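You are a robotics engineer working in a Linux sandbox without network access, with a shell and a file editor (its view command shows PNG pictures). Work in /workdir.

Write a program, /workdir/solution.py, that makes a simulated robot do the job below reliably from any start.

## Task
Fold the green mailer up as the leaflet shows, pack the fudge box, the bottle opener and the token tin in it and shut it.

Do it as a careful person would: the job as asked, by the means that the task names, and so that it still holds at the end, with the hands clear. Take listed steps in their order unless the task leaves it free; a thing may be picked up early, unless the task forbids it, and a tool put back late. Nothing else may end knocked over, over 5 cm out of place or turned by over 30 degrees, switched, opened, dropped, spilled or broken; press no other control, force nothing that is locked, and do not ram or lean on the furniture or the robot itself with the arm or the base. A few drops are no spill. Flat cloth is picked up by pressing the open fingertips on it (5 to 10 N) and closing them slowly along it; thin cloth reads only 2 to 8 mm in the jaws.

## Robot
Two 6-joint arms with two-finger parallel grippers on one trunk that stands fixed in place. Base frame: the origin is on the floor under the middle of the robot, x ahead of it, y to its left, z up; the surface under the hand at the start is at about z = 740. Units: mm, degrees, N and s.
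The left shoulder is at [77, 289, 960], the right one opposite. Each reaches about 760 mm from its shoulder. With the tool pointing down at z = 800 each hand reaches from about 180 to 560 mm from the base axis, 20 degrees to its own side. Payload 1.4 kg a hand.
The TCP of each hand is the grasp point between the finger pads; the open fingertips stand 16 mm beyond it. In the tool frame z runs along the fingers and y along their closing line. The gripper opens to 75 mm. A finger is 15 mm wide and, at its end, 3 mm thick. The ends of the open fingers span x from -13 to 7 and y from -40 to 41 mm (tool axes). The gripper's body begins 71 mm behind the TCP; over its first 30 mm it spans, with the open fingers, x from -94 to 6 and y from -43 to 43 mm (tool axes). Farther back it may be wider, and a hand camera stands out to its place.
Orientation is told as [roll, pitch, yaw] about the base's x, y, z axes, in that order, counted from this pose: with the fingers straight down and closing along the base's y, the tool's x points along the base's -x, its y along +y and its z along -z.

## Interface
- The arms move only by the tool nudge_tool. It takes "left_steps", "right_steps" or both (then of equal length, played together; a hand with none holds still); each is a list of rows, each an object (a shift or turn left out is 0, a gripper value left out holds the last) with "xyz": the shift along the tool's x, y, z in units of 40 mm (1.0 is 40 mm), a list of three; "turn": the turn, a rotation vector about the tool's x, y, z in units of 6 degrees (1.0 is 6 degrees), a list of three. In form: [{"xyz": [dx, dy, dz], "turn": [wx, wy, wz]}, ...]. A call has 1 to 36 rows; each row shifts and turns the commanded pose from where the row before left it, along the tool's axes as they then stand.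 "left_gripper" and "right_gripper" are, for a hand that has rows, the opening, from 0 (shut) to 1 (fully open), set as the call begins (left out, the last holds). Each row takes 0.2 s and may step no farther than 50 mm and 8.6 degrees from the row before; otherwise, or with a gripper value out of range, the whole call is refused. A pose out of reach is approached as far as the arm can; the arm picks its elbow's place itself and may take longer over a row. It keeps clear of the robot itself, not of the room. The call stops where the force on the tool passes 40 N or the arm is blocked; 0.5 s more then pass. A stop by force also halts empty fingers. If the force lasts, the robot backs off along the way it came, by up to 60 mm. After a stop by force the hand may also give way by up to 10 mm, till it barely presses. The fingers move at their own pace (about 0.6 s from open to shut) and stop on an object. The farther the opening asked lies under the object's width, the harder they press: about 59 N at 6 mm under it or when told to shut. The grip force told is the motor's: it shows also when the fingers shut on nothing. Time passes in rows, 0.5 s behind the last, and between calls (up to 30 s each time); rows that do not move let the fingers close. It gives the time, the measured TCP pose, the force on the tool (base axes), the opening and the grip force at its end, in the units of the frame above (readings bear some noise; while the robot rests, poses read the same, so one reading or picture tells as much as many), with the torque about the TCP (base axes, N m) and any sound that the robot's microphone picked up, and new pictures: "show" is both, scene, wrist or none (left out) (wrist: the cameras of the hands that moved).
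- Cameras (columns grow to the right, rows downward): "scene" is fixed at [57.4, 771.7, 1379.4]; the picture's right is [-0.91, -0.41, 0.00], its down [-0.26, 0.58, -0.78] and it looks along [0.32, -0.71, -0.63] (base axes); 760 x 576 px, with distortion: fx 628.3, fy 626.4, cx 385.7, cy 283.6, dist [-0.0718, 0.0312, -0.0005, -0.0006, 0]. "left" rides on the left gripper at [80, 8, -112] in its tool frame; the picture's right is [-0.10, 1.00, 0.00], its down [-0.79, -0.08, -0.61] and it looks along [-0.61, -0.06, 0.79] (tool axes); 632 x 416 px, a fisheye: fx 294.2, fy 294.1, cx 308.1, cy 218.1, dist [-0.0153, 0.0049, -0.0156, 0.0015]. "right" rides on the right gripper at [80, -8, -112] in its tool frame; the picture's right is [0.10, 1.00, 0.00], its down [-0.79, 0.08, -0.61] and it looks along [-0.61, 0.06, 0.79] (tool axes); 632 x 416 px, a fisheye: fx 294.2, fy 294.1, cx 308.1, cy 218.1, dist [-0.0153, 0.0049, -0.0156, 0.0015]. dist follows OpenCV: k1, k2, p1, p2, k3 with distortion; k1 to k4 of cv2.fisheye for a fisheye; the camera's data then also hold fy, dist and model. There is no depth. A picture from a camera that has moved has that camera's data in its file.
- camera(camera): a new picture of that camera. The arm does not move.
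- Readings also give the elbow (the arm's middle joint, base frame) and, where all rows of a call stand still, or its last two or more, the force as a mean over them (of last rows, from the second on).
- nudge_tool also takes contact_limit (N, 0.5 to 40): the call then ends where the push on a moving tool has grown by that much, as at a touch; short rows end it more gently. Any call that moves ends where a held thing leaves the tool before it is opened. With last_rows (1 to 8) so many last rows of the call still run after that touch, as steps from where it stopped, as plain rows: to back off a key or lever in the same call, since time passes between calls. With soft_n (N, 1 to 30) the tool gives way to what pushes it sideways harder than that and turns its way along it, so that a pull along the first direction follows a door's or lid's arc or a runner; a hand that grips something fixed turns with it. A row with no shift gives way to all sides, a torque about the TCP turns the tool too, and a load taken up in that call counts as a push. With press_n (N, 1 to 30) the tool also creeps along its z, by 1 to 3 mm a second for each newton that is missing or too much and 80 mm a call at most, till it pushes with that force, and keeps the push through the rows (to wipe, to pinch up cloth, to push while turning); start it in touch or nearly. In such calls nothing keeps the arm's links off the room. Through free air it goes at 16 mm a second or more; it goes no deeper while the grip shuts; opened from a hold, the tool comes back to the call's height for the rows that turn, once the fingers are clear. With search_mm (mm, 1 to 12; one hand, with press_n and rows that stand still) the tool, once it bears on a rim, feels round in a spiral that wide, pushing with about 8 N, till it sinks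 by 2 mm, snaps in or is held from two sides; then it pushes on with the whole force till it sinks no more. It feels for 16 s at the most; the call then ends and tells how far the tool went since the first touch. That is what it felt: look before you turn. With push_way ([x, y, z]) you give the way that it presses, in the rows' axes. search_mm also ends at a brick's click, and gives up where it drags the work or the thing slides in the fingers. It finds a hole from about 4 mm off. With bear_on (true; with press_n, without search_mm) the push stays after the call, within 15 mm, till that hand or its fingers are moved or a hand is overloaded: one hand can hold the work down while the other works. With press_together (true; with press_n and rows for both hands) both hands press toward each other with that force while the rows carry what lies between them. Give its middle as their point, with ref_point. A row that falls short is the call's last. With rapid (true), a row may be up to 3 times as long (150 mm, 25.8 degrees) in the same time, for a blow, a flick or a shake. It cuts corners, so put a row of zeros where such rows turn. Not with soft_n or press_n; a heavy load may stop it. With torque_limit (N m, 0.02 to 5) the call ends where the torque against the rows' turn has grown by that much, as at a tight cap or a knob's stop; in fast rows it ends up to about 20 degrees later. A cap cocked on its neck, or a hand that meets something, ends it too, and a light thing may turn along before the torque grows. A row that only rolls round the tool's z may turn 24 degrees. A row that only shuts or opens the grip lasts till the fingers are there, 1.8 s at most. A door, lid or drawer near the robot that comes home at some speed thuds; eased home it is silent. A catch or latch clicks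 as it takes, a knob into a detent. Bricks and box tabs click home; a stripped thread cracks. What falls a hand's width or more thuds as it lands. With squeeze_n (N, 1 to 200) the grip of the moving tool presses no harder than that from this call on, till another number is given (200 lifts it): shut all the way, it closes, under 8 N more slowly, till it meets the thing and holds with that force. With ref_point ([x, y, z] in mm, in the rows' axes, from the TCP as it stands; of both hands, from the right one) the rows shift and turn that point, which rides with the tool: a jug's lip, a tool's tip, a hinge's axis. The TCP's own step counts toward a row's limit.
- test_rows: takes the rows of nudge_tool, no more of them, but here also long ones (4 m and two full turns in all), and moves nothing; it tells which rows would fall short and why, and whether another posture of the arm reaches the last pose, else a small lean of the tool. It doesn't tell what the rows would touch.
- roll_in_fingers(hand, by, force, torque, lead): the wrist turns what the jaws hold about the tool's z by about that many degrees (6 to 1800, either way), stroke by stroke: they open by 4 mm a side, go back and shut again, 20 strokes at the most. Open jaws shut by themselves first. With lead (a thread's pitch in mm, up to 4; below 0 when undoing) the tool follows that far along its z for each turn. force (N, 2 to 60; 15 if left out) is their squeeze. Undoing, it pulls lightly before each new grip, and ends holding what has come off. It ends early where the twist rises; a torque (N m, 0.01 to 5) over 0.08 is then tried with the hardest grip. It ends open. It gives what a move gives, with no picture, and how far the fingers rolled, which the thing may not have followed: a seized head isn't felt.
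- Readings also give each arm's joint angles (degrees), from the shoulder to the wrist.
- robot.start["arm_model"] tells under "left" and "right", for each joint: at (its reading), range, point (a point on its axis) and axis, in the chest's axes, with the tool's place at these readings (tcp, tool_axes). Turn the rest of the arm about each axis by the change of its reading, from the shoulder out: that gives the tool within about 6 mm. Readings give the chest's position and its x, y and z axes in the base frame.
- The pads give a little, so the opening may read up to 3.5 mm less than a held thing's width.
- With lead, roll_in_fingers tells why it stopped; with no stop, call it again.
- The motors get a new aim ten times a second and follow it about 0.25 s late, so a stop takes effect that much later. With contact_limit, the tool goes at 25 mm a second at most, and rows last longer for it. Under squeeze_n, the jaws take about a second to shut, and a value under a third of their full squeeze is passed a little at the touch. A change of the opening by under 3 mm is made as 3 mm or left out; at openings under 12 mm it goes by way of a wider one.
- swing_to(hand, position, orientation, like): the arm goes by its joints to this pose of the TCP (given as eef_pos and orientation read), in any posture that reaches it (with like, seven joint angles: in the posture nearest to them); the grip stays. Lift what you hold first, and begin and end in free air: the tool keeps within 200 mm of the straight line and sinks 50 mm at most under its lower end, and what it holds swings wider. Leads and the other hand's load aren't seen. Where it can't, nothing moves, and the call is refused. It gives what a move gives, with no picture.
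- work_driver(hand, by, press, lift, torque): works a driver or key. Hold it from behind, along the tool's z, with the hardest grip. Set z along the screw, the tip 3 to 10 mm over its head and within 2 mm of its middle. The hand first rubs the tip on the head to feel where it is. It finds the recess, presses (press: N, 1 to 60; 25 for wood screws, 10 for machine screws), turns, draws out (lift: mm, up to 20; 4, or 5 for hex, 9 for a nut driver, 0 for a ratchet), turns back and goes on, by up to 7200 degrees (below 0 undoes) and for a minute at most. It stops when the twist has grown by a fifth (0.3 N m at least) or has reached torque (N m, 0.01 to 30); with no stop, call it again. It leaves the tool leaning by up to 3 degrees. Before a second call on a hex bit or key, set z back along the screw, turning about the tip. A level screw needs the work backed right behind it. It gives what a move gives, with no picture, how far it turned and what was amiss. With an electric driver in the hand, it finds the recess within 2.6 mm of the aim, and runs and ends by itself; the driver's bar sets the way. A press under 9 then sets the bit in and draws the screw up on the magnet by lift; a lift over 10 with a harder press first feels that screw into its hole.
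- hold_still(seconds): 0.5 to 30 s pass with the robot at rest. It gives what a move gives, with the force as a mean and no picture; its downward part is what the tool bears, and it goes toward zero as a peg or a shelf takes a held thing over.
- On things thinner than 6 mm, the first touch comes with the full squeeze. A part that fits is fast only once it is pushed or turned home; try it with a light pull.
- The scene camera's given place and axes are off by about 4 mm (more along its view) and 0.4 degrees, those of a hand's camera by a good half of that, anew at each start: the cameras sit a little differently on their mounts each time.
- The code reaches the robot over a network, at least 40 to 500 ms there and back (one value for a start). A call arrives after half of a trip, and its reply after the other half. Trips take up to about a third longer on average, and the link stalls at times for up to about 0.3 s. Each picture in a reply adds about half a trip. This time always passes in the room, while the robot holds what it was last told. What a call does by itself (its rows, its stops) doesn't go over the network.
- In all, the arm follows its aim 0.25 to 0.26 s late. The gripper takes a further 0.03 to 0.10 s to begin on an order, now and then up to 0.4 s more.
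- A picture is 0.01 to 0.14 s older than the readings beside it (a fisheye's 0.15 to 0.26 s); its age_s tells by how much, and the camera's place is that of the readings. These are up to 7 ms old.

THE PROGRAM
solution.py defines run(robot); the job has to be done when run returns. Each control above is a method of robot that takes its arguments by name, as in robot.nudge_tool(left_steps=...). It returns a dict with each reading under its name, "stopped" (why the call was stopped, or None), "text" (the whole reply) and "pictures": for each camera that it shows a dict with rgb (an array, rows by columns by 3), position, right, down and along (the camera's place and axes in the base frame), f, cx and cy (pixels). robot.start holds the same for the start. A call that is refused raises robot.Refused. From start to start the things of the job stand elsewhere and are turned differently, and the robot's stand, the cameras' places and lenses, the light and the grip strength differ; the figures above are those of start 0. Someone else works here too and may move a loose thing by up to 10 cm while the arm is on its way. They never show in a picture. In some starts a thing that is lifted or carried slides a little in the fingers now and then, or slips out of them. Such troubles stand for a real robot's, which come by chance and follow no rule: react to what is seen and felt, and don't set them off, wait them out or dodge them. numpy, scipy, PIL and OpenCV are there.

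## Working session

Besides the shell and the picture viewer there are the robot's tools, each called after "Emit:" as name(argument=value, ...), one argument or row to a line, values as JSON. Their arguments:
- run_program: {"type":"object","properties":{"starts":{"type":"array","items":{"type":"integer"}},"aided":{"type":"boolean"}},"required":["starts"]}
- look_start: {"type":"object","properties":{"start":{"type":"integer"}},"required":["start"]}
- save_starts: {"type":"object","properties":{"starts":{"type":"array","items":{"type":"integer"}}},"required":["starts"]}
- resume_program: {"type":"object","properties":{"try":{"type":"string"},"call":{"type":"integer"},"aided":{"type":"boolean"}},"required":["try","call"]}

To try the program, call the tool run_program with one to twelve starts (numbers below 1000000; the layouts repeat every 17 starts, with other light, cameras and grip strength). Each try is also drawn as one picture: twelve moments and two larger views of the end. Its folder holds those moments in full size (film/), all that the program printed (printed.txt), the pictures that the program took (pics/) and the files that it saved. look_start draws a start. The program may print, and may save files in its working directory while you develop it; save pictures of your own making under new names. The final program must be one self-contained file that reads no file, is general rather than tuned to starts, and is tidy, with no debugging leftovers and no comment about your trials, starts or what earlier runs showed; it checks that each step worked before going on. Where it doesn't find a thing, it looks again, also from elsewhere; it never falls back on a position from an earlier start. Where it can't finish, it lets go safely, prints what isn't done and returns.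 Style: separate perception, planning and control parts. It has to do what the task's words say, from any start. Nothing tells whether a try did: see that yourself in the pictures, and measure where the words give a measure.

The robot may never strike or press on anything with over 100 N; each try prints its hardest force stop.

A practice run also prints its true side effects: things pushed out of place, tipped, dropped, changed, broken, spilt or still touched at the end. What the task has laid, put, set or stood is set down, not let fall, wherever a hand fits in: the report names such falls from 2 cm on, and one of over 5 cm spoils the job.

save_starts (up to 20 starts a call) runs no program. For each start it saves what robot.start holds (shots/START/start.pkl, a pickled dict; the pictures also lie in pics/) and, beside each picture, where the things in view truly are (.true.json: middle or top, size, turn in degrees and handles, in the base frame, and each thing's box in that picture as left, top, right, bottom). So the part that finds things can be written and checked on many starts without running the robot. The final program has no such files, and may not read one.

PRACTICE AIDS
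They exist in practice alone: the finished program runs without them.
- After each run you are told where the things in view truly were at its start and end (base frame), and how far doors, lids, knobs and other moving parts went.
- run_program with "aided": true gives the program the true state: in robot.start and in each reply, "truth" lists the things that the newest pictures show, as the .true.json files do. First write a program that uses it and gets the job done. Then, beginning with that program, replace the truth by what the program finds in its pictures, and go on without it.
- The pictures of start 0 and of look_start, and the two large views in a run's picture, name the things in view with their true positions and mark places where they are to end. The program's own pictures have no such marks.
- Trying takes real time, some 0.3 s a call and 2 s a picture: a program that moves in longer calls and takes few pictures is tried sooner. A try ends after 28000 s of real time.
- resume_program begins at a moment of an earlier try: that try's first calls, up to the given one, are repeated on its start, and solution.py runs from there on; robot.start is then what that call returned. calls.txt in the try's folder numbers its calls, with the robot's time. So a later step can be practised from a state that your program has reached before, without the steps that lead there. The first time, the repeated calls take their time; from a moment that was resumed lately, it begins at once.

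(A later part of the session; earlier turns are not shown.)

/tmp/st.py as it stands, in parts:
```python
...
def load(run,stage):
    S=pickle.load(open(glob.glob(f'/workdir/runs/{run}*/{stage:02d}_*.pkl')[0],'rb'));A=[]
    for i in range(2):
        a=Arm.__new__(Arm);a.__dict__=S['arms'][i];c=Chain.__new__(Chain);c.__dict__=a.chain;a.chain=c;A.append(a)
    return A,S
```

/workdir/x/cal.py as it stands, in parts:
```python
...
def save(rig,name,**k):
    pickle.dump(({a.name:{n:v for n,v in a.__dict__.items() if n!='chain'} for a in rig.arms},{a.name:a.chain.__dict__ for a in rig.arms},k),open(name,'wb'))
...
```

```bash
cd /workdir && cat src/l_pack.py && cat src/n_job.py
```

```text
# ======================================================================
# Control: moving and packing the things
# ======================================================================

Load = namedtuple("Load", "arm item grip")


class Packer(Hands):
    """Clears the things out of the way, and later puts them in the box."""

    def approach(self, arm, item, grip):
        """Hover over the item and look at it; False if it no longer lies where it was."""
        self.rig.travel({arm: item.pose @ grip @ HOVER}, grips={arm: 75})
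        view = self.rig.look(arm)
        score, pose = find_item(view, item, item.pose, 50)
        log("approach", item.name, score, gap(pose, item.pose))
        moved = gap(pose, item.pose)
        if score > FAIR and np.linalg.norm(moved[:2]) < 25 and abs(moved[5]) < 15:
            item.pose = pose
            note_item(item)
            return True
        if not self.spot(item, [view]):
            self.search(item)
        return False

    def take_up(self, arm, item, grip):
        """Close the fingers on the item; False if they hold nothing."""
        rig, pick = self.rig, item.pose @ grip
        rig.move({arm: pick @ shift(0, 0, -24)}, grips={arm: min(75, item.grip_width + 28)}, rest=2)
        rig.settle(arm)
        rig.move({arm: pick}, speed=45, rest=2)
        note("at item", arm, Bench(item.pose))
        rig.grip({arm: 0}, squeeze_n=30)
        rig.grip({arm: 0})
        note("gripped", arm, Bench(item.pose))
        if not item.fills(arm.width):
            self.set_free(arm, 75)
            return False
        rig.load = Load(arm, item, grip)
        rig.move({arm: shift(0, 0, CARRY_HEIGHT) @ arm.goal}, speed=80)
        return True

    def set_down(self, target, height=CARRY_HEIGHT):
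        """Carry the load to a place on the table and let go of it there."""
        rig, (arm, item, grip) = self.rig, self.rig.load
        rig.travel({arm: shift(0, 0, height) @ target @ grip}, speed=150)
        rig.move({arm: shift(0, 0, 12) @ target @ grip}, speed=100, rest=0)
        rig.move({arm: shift(0, 0, -1) @ target @ grip}, speed=40, rest=2)
        item.pose = target
        self.set_free(arm, item.grip_width + 20)

    def set_free(self, arm, width):
        self.rig.load = None
        self.rig.move({arm: [arm.goal @ shift(0, 0, -z) for z in (30, 75)]}, grips={arm: width}, wait=3, squeeze_n=200)

    def drag_item(self, arm, item, way):
        """Pull an item that lies too awkwardly for a grip, with the fingertips on its top."""
        rig, before = self.rig, item.pose
        if not self.approach(arm, item, inv(before) @ way[0]):
            return
        way = shift(*(item.pose - before)[:3, 3]) @ way
        rig.move({arm: shift(0, 0, 14) @ way[0]}, grips={arm: 0}, rest=2)
        rig.settle(arm)
        rig.move({arm: way[0]}, speed=40)
        rig.press({arm: -6 * UP}, 0.3)
        note("on item", arm, Bench(item.pose))
        rig.move({arm: way[1:]}, push={arm: 6 * (TABLE_FRICTION * unit(way[-1, :3, 3] - way[0, :3, 3]) - UP)}, speed=80)
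        item.pose = shift(*(arm.pose - way[0])[:2, 3], 0) @ item.pose
        self.lift(arm, by=70)

    def move_aside(self, item, zone):
        """Bring an item toward a free spot within easy reach, outside the zone."""
        arm, obstacles = self.arm_at(item.side), panel_edges(self.box, self.angles)
        others = np.vstack([i.footprint() for i in self.items if i is not item] + [obstacles[:, :2]])
        spot = free_spot(item, arm, self.table, zone, others)
        targets = flat_pose(*spot, yaw_of(item.pose) + np.array([0, 45, -45, 90, -90]))
        plan = plan_carry(arm, item, item.grips(np.arange(-32, 41, 8)), targets, obstacles)
        log("aside", item.name, spot, plan is not None)
        if plan is None:
            return self.drag_item(arm, item, plan_drag(arm, item, spot, obstacles))
        grip, target = plan
        if self.approach(arm, item, grip) and self.take_up(arm, item, grip):
            self.set_down(target)

    def in_the_way(self):
        zone = work_zone(self.box, self.table)
        return [item for item in self.items if zone.distance(item.footprint()).min() < 0]

    def clear_space(self):
        """Move one of the items out of the way; the outer ones go first."""
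        item = max(self.in_the_way(), key=lambda item: abs(item.pose[1, 3]))
        self.move_aside(item, work_zone(self.box, self.table))

    def put_in(self, arm, item, grip, slot):
        """Carry the item over the wall and set it down on the floor of the box."""
        rig, side = self.rig, item.side
        if not self.take_up(arm, item, grip):
            return
        tilt = turn_about(slot[:3, 3], [item.tilt, 0, 0])
        place = shift(0, 0, abs(np.sin(np.radians(item.tilt))) * item.grip_width / 2) @ tilt @ slot
        above = tilt @ shift(0, 0, 82) @ inv(tilt) @ place
        beside = shift(side * 230 - above[0, 3], -25 - above[1, 3], 0) @ above
        rig.travel({arm: self.box @ beside @ grip}, speed=150)
        score, pose = find_item(rig.look(arm), item, arm.pose @ inv(grip), 12)
        log("in hand", score, gap(grip @ inv(arm.pose) @ pose, np.eye(4)))
        if score > FAIR:
            grip = inv(pose) @ arm.pose
        box = self.box
        if self.measure([rig.look(self.arm_at(-side))], {}) and self.lies_at(box, 6, 3):
            self.box = box
        rig.move({arm: self.box @ above @ grip}, rest=2)
        note("above", arm, Bench(self.box))
        rig.settle(arm)
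        rig.move({arm: self.box @ blend(place, above, 0.27) @ grip}, speed=70, rest=2)
        rig.settle(arm)
        note("in", arm, Bench(self.box))
        rig.move({arm: self.box @ shift(0, 0, -1) @ place @ grip}, speed=40, rest=2)
        note("down", arm, Bench(self.box))
        item.pose, rig.load = self.box @ slot, None
        rig.move({arm: self.box @ above @ grip}, grips={arm: arm.width + 7}, wait=3, speed=90, squeeze_n=200)
        rig.grip({arm: 75})
        score, pose = find_item(rig.look(arm), item, item.pose, 25)
        log("in box", score, apply(inv(self.box), pose[:3, 3]), yaw_of(inv(self.box) @ pose))
        rig.move({arm: self.box @ shift(0, -15, 30) @ beside @ grip}, speed=200, rest=0)
        if score > FAIR:
            item.pose = pose
            note_item(item)
        else:
            self.search(item)

    def is_packed(self, item):
        return (np.abs(apply(inv(self.box), item.pose[:3, 3])[:2]) < [80, 48]).all()

    def pack(self, item):
        """Put the item in; one that is not handy for that is first brought nearer."""
        arm, obstacles = self.arm_at(item.side), panel_edges(self.box, self.angles)
        slots = flat_pose(item.slot[0] * self.items[-1].side, item.slot[1], item.turns, BOARD)
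        plan = plan_carry(arm, item, item.grips([0]), self.box @ slots, obstacles, -item.side * self.box[:3, 0])
        if plan is None:
            self.move_aside(item, Zone(obstacles + 70 * unit(obstacles - self.box[:3, 3])))
        elif self.approach(arm, item, plan[0]):
            self.put_in(arm, item, plan[0], inv(self.box) @ plan[1])


# ======================================================================
# Control: the job
# ======================================================================

# changes: the crease angles that the action is meant to leave; first: a stage that has to hold before each try
Stage = namedtuple("Stage", "name action changes done tries first", defaults=[None])


class Job(Folder, Packer, Closer):
    """The stages, their checks and their retries."""

    def stages(self):
        """The job in its order."""
        def both(name, angle):
            return {(name, LEFT): angle, (name, RIGHT): angle}

        def folded(least):
            return lambda: all(self.angles[name] > angle for name, angle in least.items())

        def sideways(within, turned):
            return Stage("turn the blank", self.turn_sideways, {},
                         lambda: self.lies_at(sideways_pose(self.table), within, turned), 8)

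        def square(within, turned):
            return Stage("turn the mailer", self.turn_square, {"front": 88},
                         lambda: self.lies_at(square_pose(self.table), within, turned), 5)

        still_sideways, still_square = sideways(35, 14), square(30, 10)
        yield Stage("clear the space", self.clear_space, {}, lambda: not self.in_the_way(), 12)
        yield sideways(15, 6)
        yield Stage("loosen the front wall", self.loosen_front, {"front": 20}, folded({"front": 10}), 8, still_sideways)
        yield Stage("loosen the tuck", self.loosen_tuck, {"tuck": 21}, folded({"tuck": 10}), 8, still_sideways)
        yield Stage("raise the back wall", self.fold_back, {"back": 91, "lid": -6, "tuck": 18, **both("back ear", -40)},
                    folded({"back": 82}), 3, still_sideways)
        yield Stage("raise the front wall", self.fold_front, {"front": 90, **both("front ear", -29)}, folded({"front": 82}), 3)
        yield square(20, 6)
        for side, hand_name in ((LEFT, "left"), (RIGHT, "right")):
            ears = [("back ear", side), ("front ear", side)]
            yield Stage(f"fold the {hand_name} ears", partial(self.fold_ears, side),
                        {**dict.fromkeys(ears, 84), "back": 83, "front": 83}, folded(dict.fromkeys(ears, 70)), 4, still_square)
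        for side, hand_name in ((RIGHT, "right"), (LEFT, "left")):
            yield Stage(f"roll the {hand_name} side", partial(self.roll_side, side),
                        {("outer", side): 90, ("top", side): 90, "back": 88, "front": 88},
                        partial(self.is_rolled, side), 4, still_square)
        for item in self.items:
            yield Stage(f"pack the {item.name}", partial(self.pack, item), {}, partial(self.is_packed, item), 8, still_square)
        yield Stage("crease the lid", self.crease_lid, {"lid": 53, "tuck": 20, **both("wing", -11)}, folded({"lid": 38}), 3)
        yield Stage("fold the wings", self.fold_wings, {"lid": 39, "tuck": 4, **both("wing", 87)}, folded(both("wing", 72)), 3)
        creased = Stage("crease the tuck", self.crease_tuck, {"lid": 70, "tuck": 30}, folded({"tuck": 18}), 3)
        yield creased
        yield Stage("tuck the lid in", self.tuck_in, {"lid": 91, "tuck": 88}, folded({"lid": 75, "tuck": 75}), 4, creased)
        yield Stage("shut the lid", self.shut_lid, {"lid": 91}, lambda: "lid" in self.pressed and self.angles["lid"] > 78, 3)

    def back_off(self):
        """Put back what is carried, let go, and draw both hands out along their fingers and then up."""
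        rig = self.rig
        for _ in range(3):
            if rig.load and rig.load.item.fills(rig.load.arm.width):
                arm, item, _ = rig.load
                with suppress(Trouble):
                    rig.move({arm: arm.goal @ shift(0, 0, min(0, arm.goal[2, 3] - TABLE_Z - 100))}, speed=60)
                    self.set_down(item.pose, 90)
        rig.load = None
        for arm in rig.arms:
            if arm.goal[2, 3] < 900:
                with suppress(Trouble):
                    rig.move({arm: [arm.pose @ shift(0, 0, -z) for z in (5, 70)]}, grips={arm: min(75, arm.width + 16)},
                             wait=3, speed=80, squeeze_n=200)
                    rig.move({arm: shift(0, 30 * arm.outward, max(0, 900 - arm.goal[2, 3])) @ arm.goal})

    def achieve(self, stage):
        """Work at a stage, and measure the mailer after each try, until it is done."""
        for _ in range(stage.tries):
            if stage.done():
                return
            if stage.first:
                self.achieve(stage.first)
            try:
                stage.action()
            except Trouble as trouble:
                log("TROUBLE", trouble)
                print(f"Backing off from the step to {stage.name}: {trouble}")
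                self.back_off()
            self.locate(stage.changes)
        if not stage.done():
            raise Trouble(f"it did not work to {stage.name}")


def run(robot):
    job = Job(Rig(robot))
    to_do = list(job.stages())
    try:
        job.survey()
        while to_do:
            job.achieve(to_do[0])
            to_do.pop(0)
        print("The mailer is folded, packed and shut.")
    except (Trouble, robot.Refused) as trouble:
        job.back_off()
        print(f"Stopped: {trouble}. Not done: {', '.join(stage.name for stage in to_do)}.")
```

```bash
cd /workdir && cat mk && ls runs/058_start211/pics | tail -40 && sed -n 380,412p runs/058_start211/calls.txt && cat src/g_plan.py src/d_things.py
```

```text
#!/usr/bin/env python3
"""./mk RUN_startS|-START FIRST LAST [free] [nodry]: stages by number; free = no override by the truth"""
import sys,glob,os,pickle,subprocess
os.chdir('/workdir');run,first,last=sys.argv[1],int(sys.argv[2]),int(sys.argv[3]);frm=None
if run[0]=='-': start=int(run[1:] or 16)
else:
    r,_,s=run.partition(':');d=glob.glob(f'/workdir/runs/{int(r):03d}_start{s}*')[0];start=int(d.split('start')[1])
    frm=(glob.glob(f'{d}/{first:02d}_*.pkl') or [d+'/99_end.pkl'])[0]
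    t=pickle.load(open(frm,'rb'))['t'];C=[l.split() for l in open(d+'/calls.txt') if l.split() and l.split()[0].isdigit()]
    c=min(C,key=lambda c:abs(float(c[1])-t));print('resume',os.path.basename(d),'call',c[0],'t',t,c[1],os.path.basename(frm))
src=''.join(open(f).read() for f in sorted(glob.glob('src/[a-y]_*.py')))
open('/tmp/lib.py','w').write(src+'\ndef log(*a): pass\n')
open('solution.py','w').write(src+open('x/dbg.py').read()+f'FROM={frm!r};FIRST={first!r};LAST={last!r};OVERRIDE={"free" not in sys.argv}\n'+open('x/dev.py').read())
if 'nodry' not in sys.argv: print(subprocess.run(['python3','dry.py',str(start%17)],capture_output=True,text=True,stdin=subprocess.DEVNULL,).stdout[-4500:])
455_left.json
455_left.png
456_right.json
456_right.png
458_right.json
458_right.png
472_left.json
472_left.png
473_right.json
473_right.png
475_right.json
475_right.png
485_left.json
485_left.png
486_right.json
486_right.png
488_right.json
488_right.png
491_left.json
491_left.png
492_right.json
492_right.png
494_right.json
494_right.png
503_left.json
503_left.png
504_right.json
504_right.png
506_right.json
506_right.png
508_left.json
508_left.png
509_right.json
509_right.png
511_right.json
511_right.png
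522_left.json
522_left.png
523_right.json
523_right.png
380 684.0 s nudge_tool
381 685.7 s nudge_tool
382 688.5 s nudge_tool
383 689.6 s nudge_tool
384 689.8 s camera
385 692.0 s nudge_tool
386 696.7 s nudge_tool
387 696.9 s camera
388 697.3 s camera
389 700.9 s nudge_tool
390 701.1 s camera
391 703.0 s nudge_tool
392 704.1 s nudge_tool
393 705.2 s nudge_tool
394 706.4 s nudge_tool
395 707.8 s nudge_tool
396 709.2 s nudge_tool
397 712.2 s nudge_tool
398 714.3 s nudge_tool
399 716.6 s nudge_tool
400 716.8 s camera
401 717.2 s camera
402 722.4 s nudge_tool
403 722.5 s camera
404 727.8 s nudge_tool
405 728.1 s camera
406 728.4 s camera
407 732.1 s nudge_tool
408 732.3 s camera
409 734.1 s nudge_tool
410 735.2 s nudge_tool
411 736.4 s nudge_tool
412 737.5 s nudge_tool


# ======================================================================
# Planning: where things go, and the hand poses that take them there
# ======================================================================

HOVER = shift(0, 0, -60)   # where a hand waits before it goes for a thing
CARRY_HEIGHT = 42


def distances(points, others):
    """From each point to the nearest of the others."""
    return spatial.cKDTree(others).query(points)[0]


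def panel_edges(box, angles):
    """Points along the edges of the mailer's panels."""
    poses = panel_poses(angles)
    outlines = [apply(box @ poses[name], np.pad(panel[3], ((0, 0), (0, 1)))) for name, panel in PANELS.items()]
    return np.vstack([np.linspace(o, np.roll(o, 1, 0), 6).reshape(-1, 3) for o in outlines])


class Zone:
    """The convex part of the table that spans some points."""

    def __init__(self, points):
        self.sides = spatial.ConvexHull(points[:, :2]).equations

    def distance(self, points):
        return (points[..., :2] @ self.sides[:, :2].T + self.sides[:, 2]).max(-1)


def sideways_pose(table):
    """Where the long walls are folded: the lid lies to the robot's left."""
    return flat_pose(min(max(table.far - 245, table.near + 105), 425), 0, 0)


def square_pose(table):
    """Where all later steps are done: the front wall faces the robot."""
    return flat_pose(np.clip(table.near + 85, 405, 430), 0, -90)


def turning_way(box, table, count=25):
    """Poses that lead the flat blank to its sideways pose, clear of the leaflet."""
    shares, target = np.linspace(0, 1, count), sideways_pose(table)
    x, y = np.linspace(box[:2, 3], target[:2, 3], count).T
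    yaw = (1 - shares) * (wrap(yaw_of(box) + 45) - 45)
    over = np.array([apply(pose, RIM)[:, 0].max() for pose in flat_pose(x, y, yaw)]) - (table.far - 8)
    return flat_pose(x - np.maximum(0, over - max(0, over[0]) * (1 - shares)), y, yaw)


def work_zone(box, table):
    """What the mailer and the hands will sweep over until the packing."""
    for_hands = [apply(sideways_pose(table), [[-20, 420, 0], [110, 420, 0]]),
                 apply(square_pose(table), [[x, y, 0] for x in (-335, 335) for y in (-75, 100)])]
    return Zone(np.vstack([apply(pose, RIM) for pose in turning_way(box, table)] + for_hands))


def drag_spots(boxes, table):
    """A spot on the flat card for each hand: far apart, on the table and in reach all the way."""
    grid = np.mgrid[-210:211:15, -105:271:15].reshape(2, -1).T
    ring = 14 * np.array([[1, 0], [0, 1], [-1, 0], [0, -1]])
    spots = np.array([[*p, BOARD] for p in grid if on_blank(p + ring).all()])
    tracks = np.array([apply(box, spots)[:, :2] for box in boxes])
    on_base = (np.abs(spots[:, :2]) < [110, 70]).all(1)
    worth = []
    for side in (1, -1):
        far = np.linalg.norm(tracks - [60, 300 * side], axis=-1).max(0)
        worth.append(-2 * np.maximum(0, far - 500) - 60 * on_base - 1000 * (tracks[..., 0].min(0) < max(table.near + 30, 305)))
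    apart = np.minimum((tracks[:, :, None, 1] - tracks[:, None, :, 1]).min(0), 300)
    left, right = np.unravel_index((apart + worth[0][:, None] + worth[1] - 0.01 * np.abs(spots).sum(1)).argmax(), apart.shape)
    return spots[left], spots[right]


def plan_turn(arms, box, target):
    """An arm, and its poses that lead the mailer by the front wall toward a target, as far as one grip reaches."""
    boxes = blend(box, target, np.linspace(0, 1, 13))
    ways = np.array([boxes @ hand([along, -61, 42], yaw, (lean, -2)) for along in (35, -35) for yaw in (0, 180)
                     for lean in (0, 10, -10)])
    for arm in arms:
        ease = np.minimum.accumulate(np.minimum(arm.ease(ways), arm.ease(shift(0, 0, 85) @ ways)), axis=1)
        best = np.clip(ease, 0, 25).sum(1) + 1000 * (ease > 0).sum(1)
        if best.max() >= 2000:
            return arm, ways[best.argmax(), ease[best.argmax()] > 0]
    raise Trouble("the front wall is out of reach")


def free_spot(item, arm, table, zone, others):
    """The best place for an item: on the open table, outside the zone, handy for the arm, with a clear way to it."""
    home, here = arm.chain.points[0, :2], item.pose[:2, 3]
    spots = np.mgrid[290:541:12, -540:541:12].reshape(2, -1).T.astype(float)
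    spots = spots[(spots[:, 1] * home[1] > 0) & (table.room(spots) > item.radius + 10)]
    if not len(spots):
        raise Trouble("there is no free place on the table")
    way = distances(np.linspace(here, spots, 12)[1:], others).min(0)
    worth = (2 * np.minimum(zone.distance(spots) - item.radius, 15)
             + np.minimum(distances(spots, others) - item.radius, 40) + 0.3 * np.minimum(way - item.radius, 5)
             - 0.5 * np.maximum(0, np.linalg.norm(spots - home, axis=1) - 420) - 0.3 * np.maximum(0, 330 - spots[:, 0])
             - 0.02 * np.linalg.norm(spots - here, axis=1))
    return spots[worth.argmax()]


def plan_drag(arm, item, spot, obstacles):
    """Fingertip poses that pull an item toward a spot by its top."""
    start = item.pose[:2, 3]
    end = start + (spot - start) * min(1, 160 / np.linalg.norm(spot - start))
    track = np.linspace([*start, TABLE_Z + item.height + 3], [*end, TABLE_Z + item.height + 3], 5)
    options = [(turn, more) for turn in (0, -45, 45, -90, 90) for more in (0, 8, -12, -24, -38)]
    ways = np.array([hand(track, arm.bearing(start) + turn, arm.easy_lean(track, more))
                     for turn, more in options]) @ shift(-5, 0, 0)
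    ease = np.minimum(arm.ease(ways, obstacles).min(1), arm.ease(ways[:, 0] @ HOVER, obstacles))
    best = (np.minimum(ease, 8) - np.abs(options) @ [0.01, 0.1]).argmax()
    if ease[best] < -5:
        raise Trouble(f"the {item.name} is out of reach")
    return ways[best]


def plan_carry(arm, item, grips, targets, obstacles, bulk=None):
    """The grip and the target pose that suit the arm best, or None; bulk is the way the hand has to face at the target."""
    picks = item.pose @ grips
    at_pick = arm.ease(np.array([picks @ HOVER, picks, shift(0, 0, CARRY_HEIGHT) @ picks]), obstacles).min(0)
    places = targets[:, None] @ grips
    usable = np.broadcast_to(at_pick > 0, places.shape[:2]).copy()
    if bulk is not None:
        usable &= -places[..., :3, 0] @ bulk > 0.99
    if not usable.any():
        return None
    target, grip = np.nonzero(usable)
    ease = np.minimum(np.minimum(at_pick[grip], arm.ease(places[usable], obstacles if bulk is None else None)), 25)
    best = (ease - 10 * np.linalg.norm(grips[grip, :2, 2], axis=1) - 0.1 * target).argmax()
    return (grips[grip[best]], targets[target[best]]) if ease[best] > 0 else None


def wall_force(angle, lever=52, width=190):
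    """The push that holds a crease at this angle."""
    return 2.26 * width * np.radians(0.45 * angle + 5.5) / lever


def on_tuck(lid, tuck, lever, height):
    return on_panel("tuck", {"back": 89, "lid": lid, "tuck": tuck}, [0, 236.7 + lever, height])


def straddle(width, tilt, height, out=0):
    """Fingers astride the side wall, with the outer one's tip at this height and this far from the wall."""
    toe = np.array([100.5 + out, -10, height])
    return turn_about(toe, [0, tilt, 0]) @ hand(toe - [width / 2, 0, 0], 90, (0, -28))


# ======================================================================
# Model: the things to pack
# ======================================================================

UNSEEN, WOOD, GREEN, CREAM, BROWN, RED, GREY = range(7)
Part = namedtuple("Part", "colours weight outlines bottom top")


class Item:
    """A flat thing; x runs along it. slot is its place in the box, tilt how it is leant going in."""
    height = 17

    def __init__(self, name, size, parts, grip_width, grip_at, slot, tilt, lead=3):
        self.name, (self.length, self.width), self.parts = name, size, parts
        self.grip_width, self.grip_at, self.slot, self.tilt = grip_width, grip_at, slot, tilt
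        self.lead = lead   # how far the grip lies toward the hand's camera
        self.round = self.length == self.width
        self.radius = self.length / 2 + (0 if self.round else 5)
        self.turns = np.arange(0, 360, 20 if self.round else 180)
        self.pose = None

    @property
    def side(self):
        return LEFT if self.pose[1, 3] > 60 else RIGHT

    def fills(self, opening):
        """Whether fingers that stand this wide may be holding it."""
        return abs(opening - self.grip_width) < 6

    def footprint(self):
        points = outline_points(np.vstack([part.outlines[0] for part in self.parts]), 12)
        return apply(self.pose, np.pad(points, ((0, 0), (0, 1))))[:, :2]

    def grips(self, pitches):
        """Fingertip poses in the item's frame, leant toward the hand's bulk by these angles."""
        return np.array([frame(rot([0, 0, turn]), (self.grip_at, 0, 0))
                         @ hand([-self.lead, 0, 5.5 + np.sin(np.radians(pitch)) * (13 if pitch > 0 else -7)], 0, (pitch, 0))
                         for turn in self.turns for pitch in pitches])


def things_to_pack():
    def oblong(first, last, width):
        return [[(first, -width / 2), (last, -width / 2), (last, width / 2), (first, width / 2)]]

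    disc = [26.5 * rot(np.outer(np.arange(0, 360, 15), UP))[:, :2, 0]]
    return [Item("fudge box", (100, 48), [Part([CREAM], 1, oblong(-50, 50, 48), 5, 17)], 48, 0, (-28, 23), 15, lead=8),
            Item("bottle opener", (114, 34), [Part([BROWN], 0.7, oblong(-57, 21, 24), 2, 15),
                                              Part([GREY, CREAM], 0.35, oblong(21, 57, 34), 7, 10)], 26, -6, (-20, -22), 0),
            Item("token tin", (53, 53), [Part([RED, BROWN], 0.45, disc, 0, 17),   # its lid looks grey where it shines
                                         Part([RED, BROWN, GREY], 0.55, disc, 0, 17)], 53, 0, (53, 21), 16)]
```

```bash
cd /workdir && cat src/h_ctl.py src/i_scout.py
```

```text
# ======================================================================
# Control: the arms, commanded in true room coordinates
# ======================================================================

TIP = np.array([0.0, 0, 16])   # the shut fingertips in the tool's frame
HAND_BALLS = np.array([[-25, 0, -35, 25], [-43, 25, -85, 30], [-43, -25, -85, 30], [-70, 0, -85, 28],
                       [85, 0, -118, 28], [-43, 0, -166, 45]], float)   # middle and radius, in the tool's frame
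STAND = np.array([[0, 0, 835], [163, 440, 20]])                         # middle and half size
FORCE_STEP = 7.0   # a push changes by no more than this from row to row


def wrenches(forces):
    """Forces, with a torque of zero where none is given."""
    forces = np.atleast_2d(forces)
    return np.pad(forces, ((0, 0), (0, 6 - forces.shape[1])))


class Arm:
    def __init__(self, name, start):
        self.name = name
        self.chain = Chain(start["arm_model"][name], np.array(start["chest position"]))
        self.errors = ERROR_MEAN.copy()
        self.outward = 1 if name == "left" else -1
        self.sightings, self.tips, self.wood = [], [], None
        self.heading = np.zeros(6)
        self.push = np.zeros(6)   # the force and torque that the present aim is meant to give
        self.lags = np.array([-FRICTION_LAG, FRICTION_LAG])
        self.run_up = np.zeros(6)
        self.take(start)
        self.aim, self.aim_q, self.goal_q = self.reading, self.q, self.q
        self.mount = self.nominal_mount = inv(self.reading) @ View(start["pictures"][name]).pose

    def take(self, reply):
        turn = Rotation.from_euler("xyz", reply[self.name + "_orientation"], degrees=True).as_matrix()
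        self.reading = frame(turn @ DOWN, reply[self.name + "_eef_pos"])
        self.q = self.chain.solve(self.reading, np.array(reply[self.name + "_joint angles"])[JOINTS])[0]
        self.force = np.array(reply.get(self.name + "_mean force", reply[self.name + "_wrist_force"]))
        self.width = reply[self.name + "_gripper_width"]

    @property
    def link_q(self):
        """The links' angles: the motors' angles less the play in the gears."""
        return self.q - BACKLASH * np.clip((self.aim_q - self.q) / FRICTION_LAG, -1, 1)

    @property
    def pose(self):
        """Where the fingertips truly are."""
        return self.chain.true_pose(self.link_q, self.errors) @ shift(*TIP)

    @property
    def goal(self):
        """Where the fingertips were last sent."""
        return self.chain.true_pose(self.goal_q, self.errors) @ shift(*TIP)

    def camera_at(self, q):
        return self.chain.true_pose(q, self.errors) @ self.mount

    def easy_lean(self, points, more=0):
        """The lean toward the shoulder that brings points on the table well within reach."""
        home = self.chain.points[0, :2] - np.asarray(points)[..., :2]
        return unit(home) * (more + np.maximum(0, np.linalg.norm(home, axis=-1, keepdims=True) - 440) * 0.23)

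    def bearing(self, point):
        """The direction from the shoulder to a point."""
        x, y = np.asarray(point)[:2] - self.chain.points[0, :2]
        return np.degrees(np.arctan2(y, x))

    def posture(self, poses):
        """Joint angles for fingertip poses, found from the arm's middle posture, and by how much each is missed."""
        return self.chain.solve(poses @ shift(*-TIP), MIDDLE_POSTURE, self.errors)

    def ease(self, poses, obstacles=None):
        """How far from joint limits (degrees), the stand and obstacles (mm) the poses are; below 0 they won't do."""
        q, miss = self.posture(poses)
        limits = np.minimum(q - self.chain.limits[:, 0], self.chain.limits[:, 1] - q).min(-1)
        tool = self.chain.read_pose(q)
        balls = (tool[..., None, :3, :3] @ HAND_BALLS[:, :3, None])[..., 0] + tool[..., None, :3, 3]
        stand = (np.linalg.norm(np.maximum(0, np.abs(balls - STAND[0]) - STAND[1]), axis=-1) - HAND_BALLS[:, 3]).min(-1)
        room = limits + 99 if obstacles is None else (distances(balls, obstacles) - HAND_BALLS[:, 3]).min(-1)
        return np.minimum.reduce([limits - 5, stand - 26, room - 12]) - 10 * (miss > 1) * miss

    def joints_for(self, poses):
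        """Joint angles along a way of fingertip poses, from the present posture on, and by how much each is missed."""
        q, miss = self.chain.solve(poses @ shift(*-TIP), self.goal_q, self.errors)
        for _ in range(4):
            first = (miss > 1).argmax()
            if first:
                q[first:], miss[first:] = self.chain.solve(poses[first:] @ shift(*-TIP), q[first - 1], self.errors)
        return q, miss

    def plan(self, poses, forces):
        """Joint aims that follow the poses in spite of friction, and push with the forces."""
        q, miss = self.joints_for(poses)
        if miss.max() > 5:
            raise Trouble(f"the {self.name} hand cannot reach {np.round(poses[miss.argmax(), :3, 3])}")
        jacobian = self.chain.jacobian(q, TIP) * np.repeat([np.degrees(1e-3), 1], 3)[:, None]
        aims = []
        for row, extra in zip(q, (jacobian * forces[..., None]).sum(1) / STIFFNESS):
            moved = row - self.goal_q
            self.heading = np.clip(self.heading + moved / 0.15, -1, 1)
            self.run_up = np.where(moved * self.run_up >= 0, self.run_up + moved, moved)
            aims.append(row + self.lead(self.heading) + extra)
            self.goal_q = row
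        self.push = forces[-1]
        return np.array(aims)

    def lead(self, heading):
        """How far the aim has to run ahead of joints that move this way."""
        return self.lags.mean(0) + heading * ((self.lags[1] - self.lags[0]) / 2 + BACKLASH)

    def learn_lags(self):
        """After a free move, note how far each joint that ran a good way stayed behind its aim."""
        for way, sign in enumerate((-1, 1)):
            lag = sign * np.clip(sign * (self.aim_q - self.q), 0.3 * FRICTION_LAG, 1.7 * FRICTION_LAG)
            self.lags[way] += np.where(sign * self.run_up > 3, 0.25 * (lag - self.lags[way]), 0)

    def correction(self):
        """A joint aim that takes each joint the rest of the way to its goal."""
        miss = self.goal_q - self.link_q
        lag = self.aim_q - self.q
        far = np.abs(miss) > 0.15
        onward = lag * np.sign(miss) > 0.6 * FRICTION_LAG
        aim = np.where(onward, self.aim_q + 0.8 * miss, self.goal_q + self.lead(0.8 * np.sign(miss)))
        self.heading = np.where(far, np.sign(miss), self.heading)
        return np.where(far, aim, self.aim_q)


class Rig:
    """Both arms."""

    def __init__(self, robot):
        self.robot = robot
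        self.left, self.right = Arm("left", robot.start), Arm("right", robot.start)
        self.arms = [self.left, self.right]
        self.reply = robot.start
        self.load = None   # what is being carried
        self.clicks = 0

    def take(self, reply):
        self.reply = reply
        self.clicks += str(reply.get("heard")).count("click")
        for arm in self.arms:
            arm.take(reply)

    def send(self, aims, grips=None, **options):
        """Play joint aims, {arm: rows}."""
        count = max(len(a) for a in aims.values())
        tracks = {arm: np.vstack([arm.aim_q, a] + [a[-1:]] * (count - len(a))) for arm, a in aims.items()}
        strides = np.array([gap(p[1:], p[:-1]) for p in (arm.chain.read_pose(t) for arm, t in tracks.items())])
        parts = np.maximum(np.linalg.norm(strides[..., :3], axis=-1) / 45, np.linalg.norm(strides[..., 3:], axis=-1) / 8)
        times = np.concatenate([i + np.arange(1, n + 1) / n for i, n in enumerate(parts.max(0).astype(int) + 1)])
        while len(times):
            call = dict(options)
            for arm, track in tracks.items():
                q = np.array([np.interp(times[:36], np.arange(count + 1), joint) for joint in track.T]).T
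                poses = arm.chain.read_pose(q)
                steps = inv(np.concatenate([[arm.aim], poses[:-1]])) @ poses
                call[arm.name + "_steps"] = [{"xyz": (s[:3, 3] / 40).tolist(), "turn": (unrot(s) / 6).tolist()}
                                             for s in steps]
                if grips and arm in grips:
                    call[arm.name + "_gripper"] = float(np.clip(grips[arm] / 75, 0, 1))
                arm.aim, arm.aim_q = poses[-1], q[-1]
            self.take(self.robot.nudge_tool(**call))
            times = times[36:]
            if self.reply["stopped"] or "short by" in self.reply["text"]:
                log("STOP", self.reply["stopped"], [l for l in self.reply["text"].split("\n") if "short" in l])
                return self.recover(tracks, grips, options)

    def recover(self, tracks, grips, options):
        """A stop cancels the aims of both arms. Fingers that merely slid off the card go on; all else is trouble."""
        reason = self.reply["stopped"] or "a hand fell short of its pose"
        done = sum(np.abs(track[1:] - arm.q).sum(1) for arm, track in tracks.items()).argmin()
        rest = {arm: tracks[arm][1 + done:] if arm in tracks else arm.aim_q[None] for arm in self.arms}
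        wishes = {arm: (arm.goal_q, arm.push) for arm in self.arms}
        for arm in self.arms:
            self.anchor(arm)
        if self.load or "left the tool" not in reason:
            raise Trouble(reason)
        for arm in self.arms:
            arm.goal_q, arm.push = wishes[arm]
        self.send({arm: np.vstack([np.linspace(arm.q, rows[0], 3, endpoint=False), rows]) for arm, rows in rest.items()},
                  grips, **options)

    def anchor(self, arm):
        """After a stop, give the arm a known aim again: the pose that it is in."""
        arm.aim, arm.aim_q, arm.goal_q, arm.push = arm.reading, arm.q, arm.q, np.zeros(6)
        turn = Rotation.from_matrix(arm.aim[:3, :3] @ DOWN).as_euler("xyz", degrees=True)
        with suppress(self.robot.Refused):
            self.take(self.robot.swing_to(hand=arm.name, position=arm.aim[:3, 3].tolist(), orientation=turn.tolist()))

    def move(self, paths, speed=150, push=None, grips=None, wait=0, rest=1, **options):
        """Take the fingertips through poses, {arm: poses}, in step with each other. push: {arm: force or forces}."""
        ways = {arm: np.concatenate([[arm.goal], np.reshape(p, (-1, 4, 4))]) for arm, p in paths.items()}
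        legs = np.array([gap(w[1:], w[:-1]) for w in ways.values()])
        lengths = np.maximum(np.linalg.norm(legs[..., :3], axis=-1), 4 * np.linalg.norm(legs[..., 3:], axis=-1)).max(0)
        marks = np.concatenate([[0], np.cumsum(lengths + 1e-3)])
        pushes = {arm: wrenches((push or {}).get(arm, np.zeros(3))) + np.zeros((len(lengths), 1)) for arm in ways}
        ramp = int(max(np.linalg.norm((pushes[arm][0] - arm.push)[:3]) for arm in ways) / FORCE_STEP)
        count, wait = int(marks[-1] / (0.2 * speed)) + 1, max(wait, ramp)
        at = np.interp(np.arange(1 - wait, count + 1) / count * marks[-1], marks, np.arange(len(marks)))
        leg = np.minimum(at.astype(int), len(lengths) - 1)
        aims = {}
        for (arm, way), steps in zip(ways.items(), legs):
            poses = nudged(way[leg], steps[leg] * (at - leg)[:, None])
            forces = pushes[arm][leg]
            forces[:ramp] = np.linspace(arm.push, forces[0], ramp + 2)[1:-1]
            rows = arm.plan(poses, forces)
            aims[arm] = np.vstack([rows] + [rows[-1:]] * rest)
        self.send(aims, grips, **options)
        if rest >= 2 and not push:
            for arm in aims:
                arm.learn_lags()

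    def travel(self, goals, speed=220, rest=2, **options):
        """Straight through free air to poses, {arm: pose}, turning the hand the way that its joints allow."""
        paths = {}
        for arm, goal in goals.items():
            by_joints = arm.chain.true_pose(np.linspace(arm.goal_q, arm.posture(goal)[0], 9)[1:], arm.errors) @ shift(*TIP)
            by_joints[-1] = goal
            straight = frame(by_joints[:, :3, :3], np.linspace(arm.goal[:3, 3], goal[:3, 3], 9)[1:])
            paths[arm] = straight if arm.joints_for(straight)[1].max() < 1 else by_joints
        self.move(paths, speed, rest=rest, **options)

    def press(self, forces, first=0.08):
        """Lean on what the fingertips touch, building the forces up gently."""
        shares = [s for s in (0.08, 0.16, 0.3, 0.6, 1, 1) if s >= first]
        self.send({arm: arm.plan(np.array([arm.goal] * len(shares)), arm.push + np.outer(shares, wrenches(force) - arm.push))
                   for arm, force in forces.items()})

    def settle(self, *arms, within=1.2, tries=3):
        """Bring free hands the last millimetres to their goals."""
        for _ in range(tries):
            off = [arm for arm in arms if np.linalg.norm(arm.pose[:3, 3] - arm.goal[:3, 3]) > within]
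            if off:
                self.send({arm: np.array([arm.correction()] * 2) for arm in off})

    def grip(self, widths, **options):
        self.send({arm: arm.aim_q[None] for arm in widths}, widths, **options)

    def look(self, arm):
        """A new picture from a hand's camera, placed by the error model."""
        view = View(self.robot.camera(camera=arm.name)["pictures"][arm.name])
        view.arm, view.q, view.pose = arm, arm.link_q, arm.camera_at(arm.link_q)
        arm.wood = view.name_colours(arm.wood, arm.mount, arm.width)
        return view


# ======================================================================
# Control: looking around
# ======================================================================

# The left hand's x, y, z, yaw and lean; the right hand mirrors it.
STAND_BACK, OVERHEAD = (370, 230, 960, 0, 0), (490, 210, 980, -45, -15)
LOOKOUTS = [(300, 380, 950, 0, 0), (330, 400, 950, -85, 0), (440, 330, 940, 40, 0), (420, 200, 960, -50, 0),
            (290, 300, 950, -30, 0)]
# Around the blank: x, y, z, yaw and lean.
SIGHTING_POSES = [(20, 30, 160, -20, -20, 10), (40, 60, 110, -50, -20, 20), (-40, 90, 90, 20, 0, 30),
                  (60, -40, 80, -70, -30, 10), (0, -40, 130, 0, -35, -10), (-70, 20, 70, -100, -20, 15),
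                  (50, 110, 70, 40, -20, 10), (20, 0, 90, -35, -30, -10)]
SURE, FAIR = 0.55, 0.33   # how well an item has to match: anywhere, and where it is expected


class Scout:
    """What is known of the table, the mailer and the items, and the moves that find it out."""

    def __init__(self, rig):
        self.rig = rig
        self.items = things_to_pack()
        self.box = self.table = None
        self.angles = dict.fromkeys(CREASES, 0.0)

    def go_to(self, lookout, *arms, opening=0):
        x, y, z, yaw, lean = lookout
        arms = arms or self.rig.arms
        goals = {arm: hand([x, arm.outward * y, z], arm.outward * yaw, (lean, 0)) for arm in arms}
        self.rig.travel(goals, grips=dict.fromkeys(arms, opening))
        for arm in arms:
            if np.abs(arm.aim_q - arm.q).max() > 3:
                log("ASTRAY", arm.name, arm.aim_q - arm.q)
                self.rig.anchor(arm)
                self.rig.travel({arm: goals[arm]})

    def sight(self, arm):
        """Look at the flat blank and learn from it how the arm errs. view.camera is None if it is not seen."""
        view = self.rig.look(arm)
        tips = finger_tips(view, arm.nominal_mount)
        if tips is not None:
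            arm.tips.append(tips)
            arm.mount = fit_mount(view, arm.nominal_mount, np.median(arm.tips, 0))
        view.camera = sight_blank(view, self.box)
        if view.camera is not None:
            if self.box is None:
                self.box = laid_flat(view.pose @ inv(view.camera))
            log(arm.name, "off", gap(self.box @ view.camera, view.pose), len(arm.tips))
            arm.sightings.append((view.q, view.camera))
            self.box = calibrate(self.rig.arms, self.box)
        return view

    def sight_from(self, lookout):
        self.go_to(lookout, opening=75)
        return [self.sight(arm) for arm in self.rig.arms]

    def sight_closely(self, arm):
        s, (x, y) = arm.outward, (400, 0) if self.box is None else self.box[:2, 3]
        middle = np.array([np.clip(x, 380, 450), s * np.clip(s * y / 2, 0, 80), TABLE_Z])
        self.go_to(LOOKOUTS[0], *[other for other in self.rig.arms if other is not arm], opening=75)
        views = []
        for x, y, z, yaw, ahead, aside in SIGHTING_POSES:
            self.rig.travel({arm: hand(middle + [x, s * y, z], s * yaw, (ahead, s * aside))}, speed=170, rest=3)
            views.append(self.sight(arm))
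        self.go_to(STAND_BACK, arm, opening=75)
        return views

    def survey(self):
        """Find the blank, calibrate the arms on it, and find the table's edges and the items."""
        arms = self.rig.arms
        for _ in range(3):
            self.box = None
            for arm in arms:
                arm.sightings = []
            first = self.sight_from(LOOKOUTS[0]) + self.sight_from(STAND_BACK)
            close = [view for arm in arms for view in self.sight_closely(arm)]
            last = self.sight_from(STAND_BACK)
            views = first + close + last
            for view in views:
                view.pose = view.arm.camera_at(view.q)
            moves = [np.linalg.norm(gap(view.pose @ inv(view.camera), self.box)[:3])
                     for view in views if view.camera is not None]
            log("moves", moves)
            if min(len(arm.sightings) for arm in arms) >= 6 and sorted(moves)[-2] < 6:
                break
        else:
            raise Trouble("the flat mailer is not found, or it does not lie still")
        self.table = Table(views)
        for item in self.items:
            if not self.spot(item, first + last):
                self.search(item)

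    def spot(self, item, views):
        """Look for an item all over the table."""
        def doubt(pose):
            others = [other.pose for other in self.items if other is not item and other.pose is not None]
            taken = any(np.linalg.norm(gap(pose, other)[:2]) < 35 for other in others)
            return (self.table.room(pose[:3, 3]) < -60) + 0.15 * taken

        matches = [find_item(view, item, flat_pose(450, 0, 0), (350, 640)) for view in views]
        score, pose = max(((score - doubt(pose), pose) for score, pose in matches), key=lambda match: match[0])
        log("spot", item.name, score, pose[:2, 3], yaw_of(pose))
        if score > SURE:
            item.pose = pose
        return score > SURE

    def search(self, item):
        for lookout in [STAND_BACK] + LOOKOUTS:
            self.go_to(lookout)
            if self.spot(item, [self.rig.look(arm) for arm in self.rig.arms]):
                return
        raise Trouble(f"the {item.name} is not found")

    def measure(self, views, changes, most=0.25):
        """Take the mailer's pose and crease angles from views; False if they do not fit well enough."""
        found = measure_mailer(views, self.box, self.angles, changes, most)
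        if found:
            self.box, self.angles = found
        return bool(found)

    def locate(self, changes):
        """Stand back and measure the mailer; while it fits badly, look from elsewhere too."""
        views = []
        for lookout, most in ((STAND_BACK, 0.11), (OVERHEAD, 0.2), (LOOKOUTS[-1], 0.27), (LOOKOUTS[0], 0.33)):
            self.go_to(lookout)
            views = views[-2:] + [self.rig.look(arm) for arm in self.rig.arms]
            if self.measure(views, changes, most):
                if lookout != STAND_BACK:
                    self.go_to(STAND_BACK)
                return
        raise Trouble("the mailer is not found")
```

```bash
cd /workdir && python3 - <<'E'
import json,glob,numpy as np
from PIL import Image
fs=sorted(glob.glob('runs/058_start211/pics/*_right.json'))[-14:]
for f in fs:
    d=json.load(open(f)); print(f[-14:], np.round(d['position']), np.round(d['along'],2))
ims=[Image.open(f.replace('.json','.png')) for f in fs[-6:]]
W=Image.new('RGB',(632*3,416*2))
for i,im in enumerate(ims): W.paste(im,(632*(i%3),416*(i//3)))
W.save('/tmp/w.png')
E
grep -l "" runs/*_start{24,41,92,7,58,75,109}/printed.txt 2>/dev/null; for d in runs/*_start{24,41,92}; do echo $d; grep -n "aside\|spot bottle\|on item" $d/log.txt | head -8 | cut -c1-220; done
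```

```text
453_right.json [ 532. -189.  931.] [ 0.05 -0.62 -0.79]
456_right.json [ 290. -232. 1089.] [ 0.59  0.05 -0.81]
458_right.json [ 518. -294.  831.] [ 0.99  0.06 -0.11]
473_right.json [ 286. -230. 1090.] [ 0.59  0.04 -0.81]
475_right.json [ 519. -294.  828.] [ 0.99  0.06 -0.1 ]
486_right.json [ 289. -230. 1090.] [ 0.59  0.04 -0.81]
488_right.json [ 530. -187.  928.] [ 0.04 -0.61 -0.79]
492_right.json [ 291. -232. 1090.] [ 0.58  0.05 -0.81]
494_right.json [ 521. -292.  826.] [ 0.99  0.06 -0.11]
504_right.json [ 290. -230. 1091.] [ 0.59  0.05 -0.81]
506_right.json [ 544. -189.  929.] [ 0.04 -0.61 -0.79]
509_right.json [ 291. -232. 1088.] [ 0.58  0.05 -0.81]
511_right.json [ 518. -295.  828.] [ 0.99  0.06 -0.11]
523_right.json [ 289. -233. 1090.] [ 0.59  0.05 -0.81]
runs/048_start41/printed.txt
runs/054_start92/printed.txt
runs/040_start24
runs/048_start41
47:spot bottle opener 0.62 [703.2, -291.1] 90.0
54:aside token tin [422.0, -384.0] True
62:aside fudge box [422.0, 492.0] True
runs/054_start92
47:spot bottle opener 0.63 [705.7, -282.2] 92.0
54:aside token tin [434.0, -384.0] True
62:aside fudge box [422.0, 492.0] True
362:aside bottle opener [422.0, -252.0] False
365:703.7 on item [0.2, -9.2, 23.4] lag [-0.1, 5.8, 0.3] w 0.0 F [5, 5] L back ear=89.5 L front ear=89.5 L inner=86.0 L outer=89.6 L top=93.4 M=[409.0, 8.0, 741.0, -90.0, 0] back=89.2 front=89.3 lid=-10.3 tuck flap=16.9
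370:spot bottle opener 0.65 [707.3, -286.5] 92.0
374:aside bottle opener [422.0, -252.0] False
377:731.8 on item [-1.0, -9.2, 21.0] lag [1.0, 5.8, 2.7] w 0.0 F [1, 6] L back ear=89.5 L front ear=89.5 L inner=86.0 L outer=89.6 L top=93.4 M=[409.0, 8.0, 741.0, -90.0, 0] back=89.2 front=89.3 lid=-10.3 tuck flap=16.9
```

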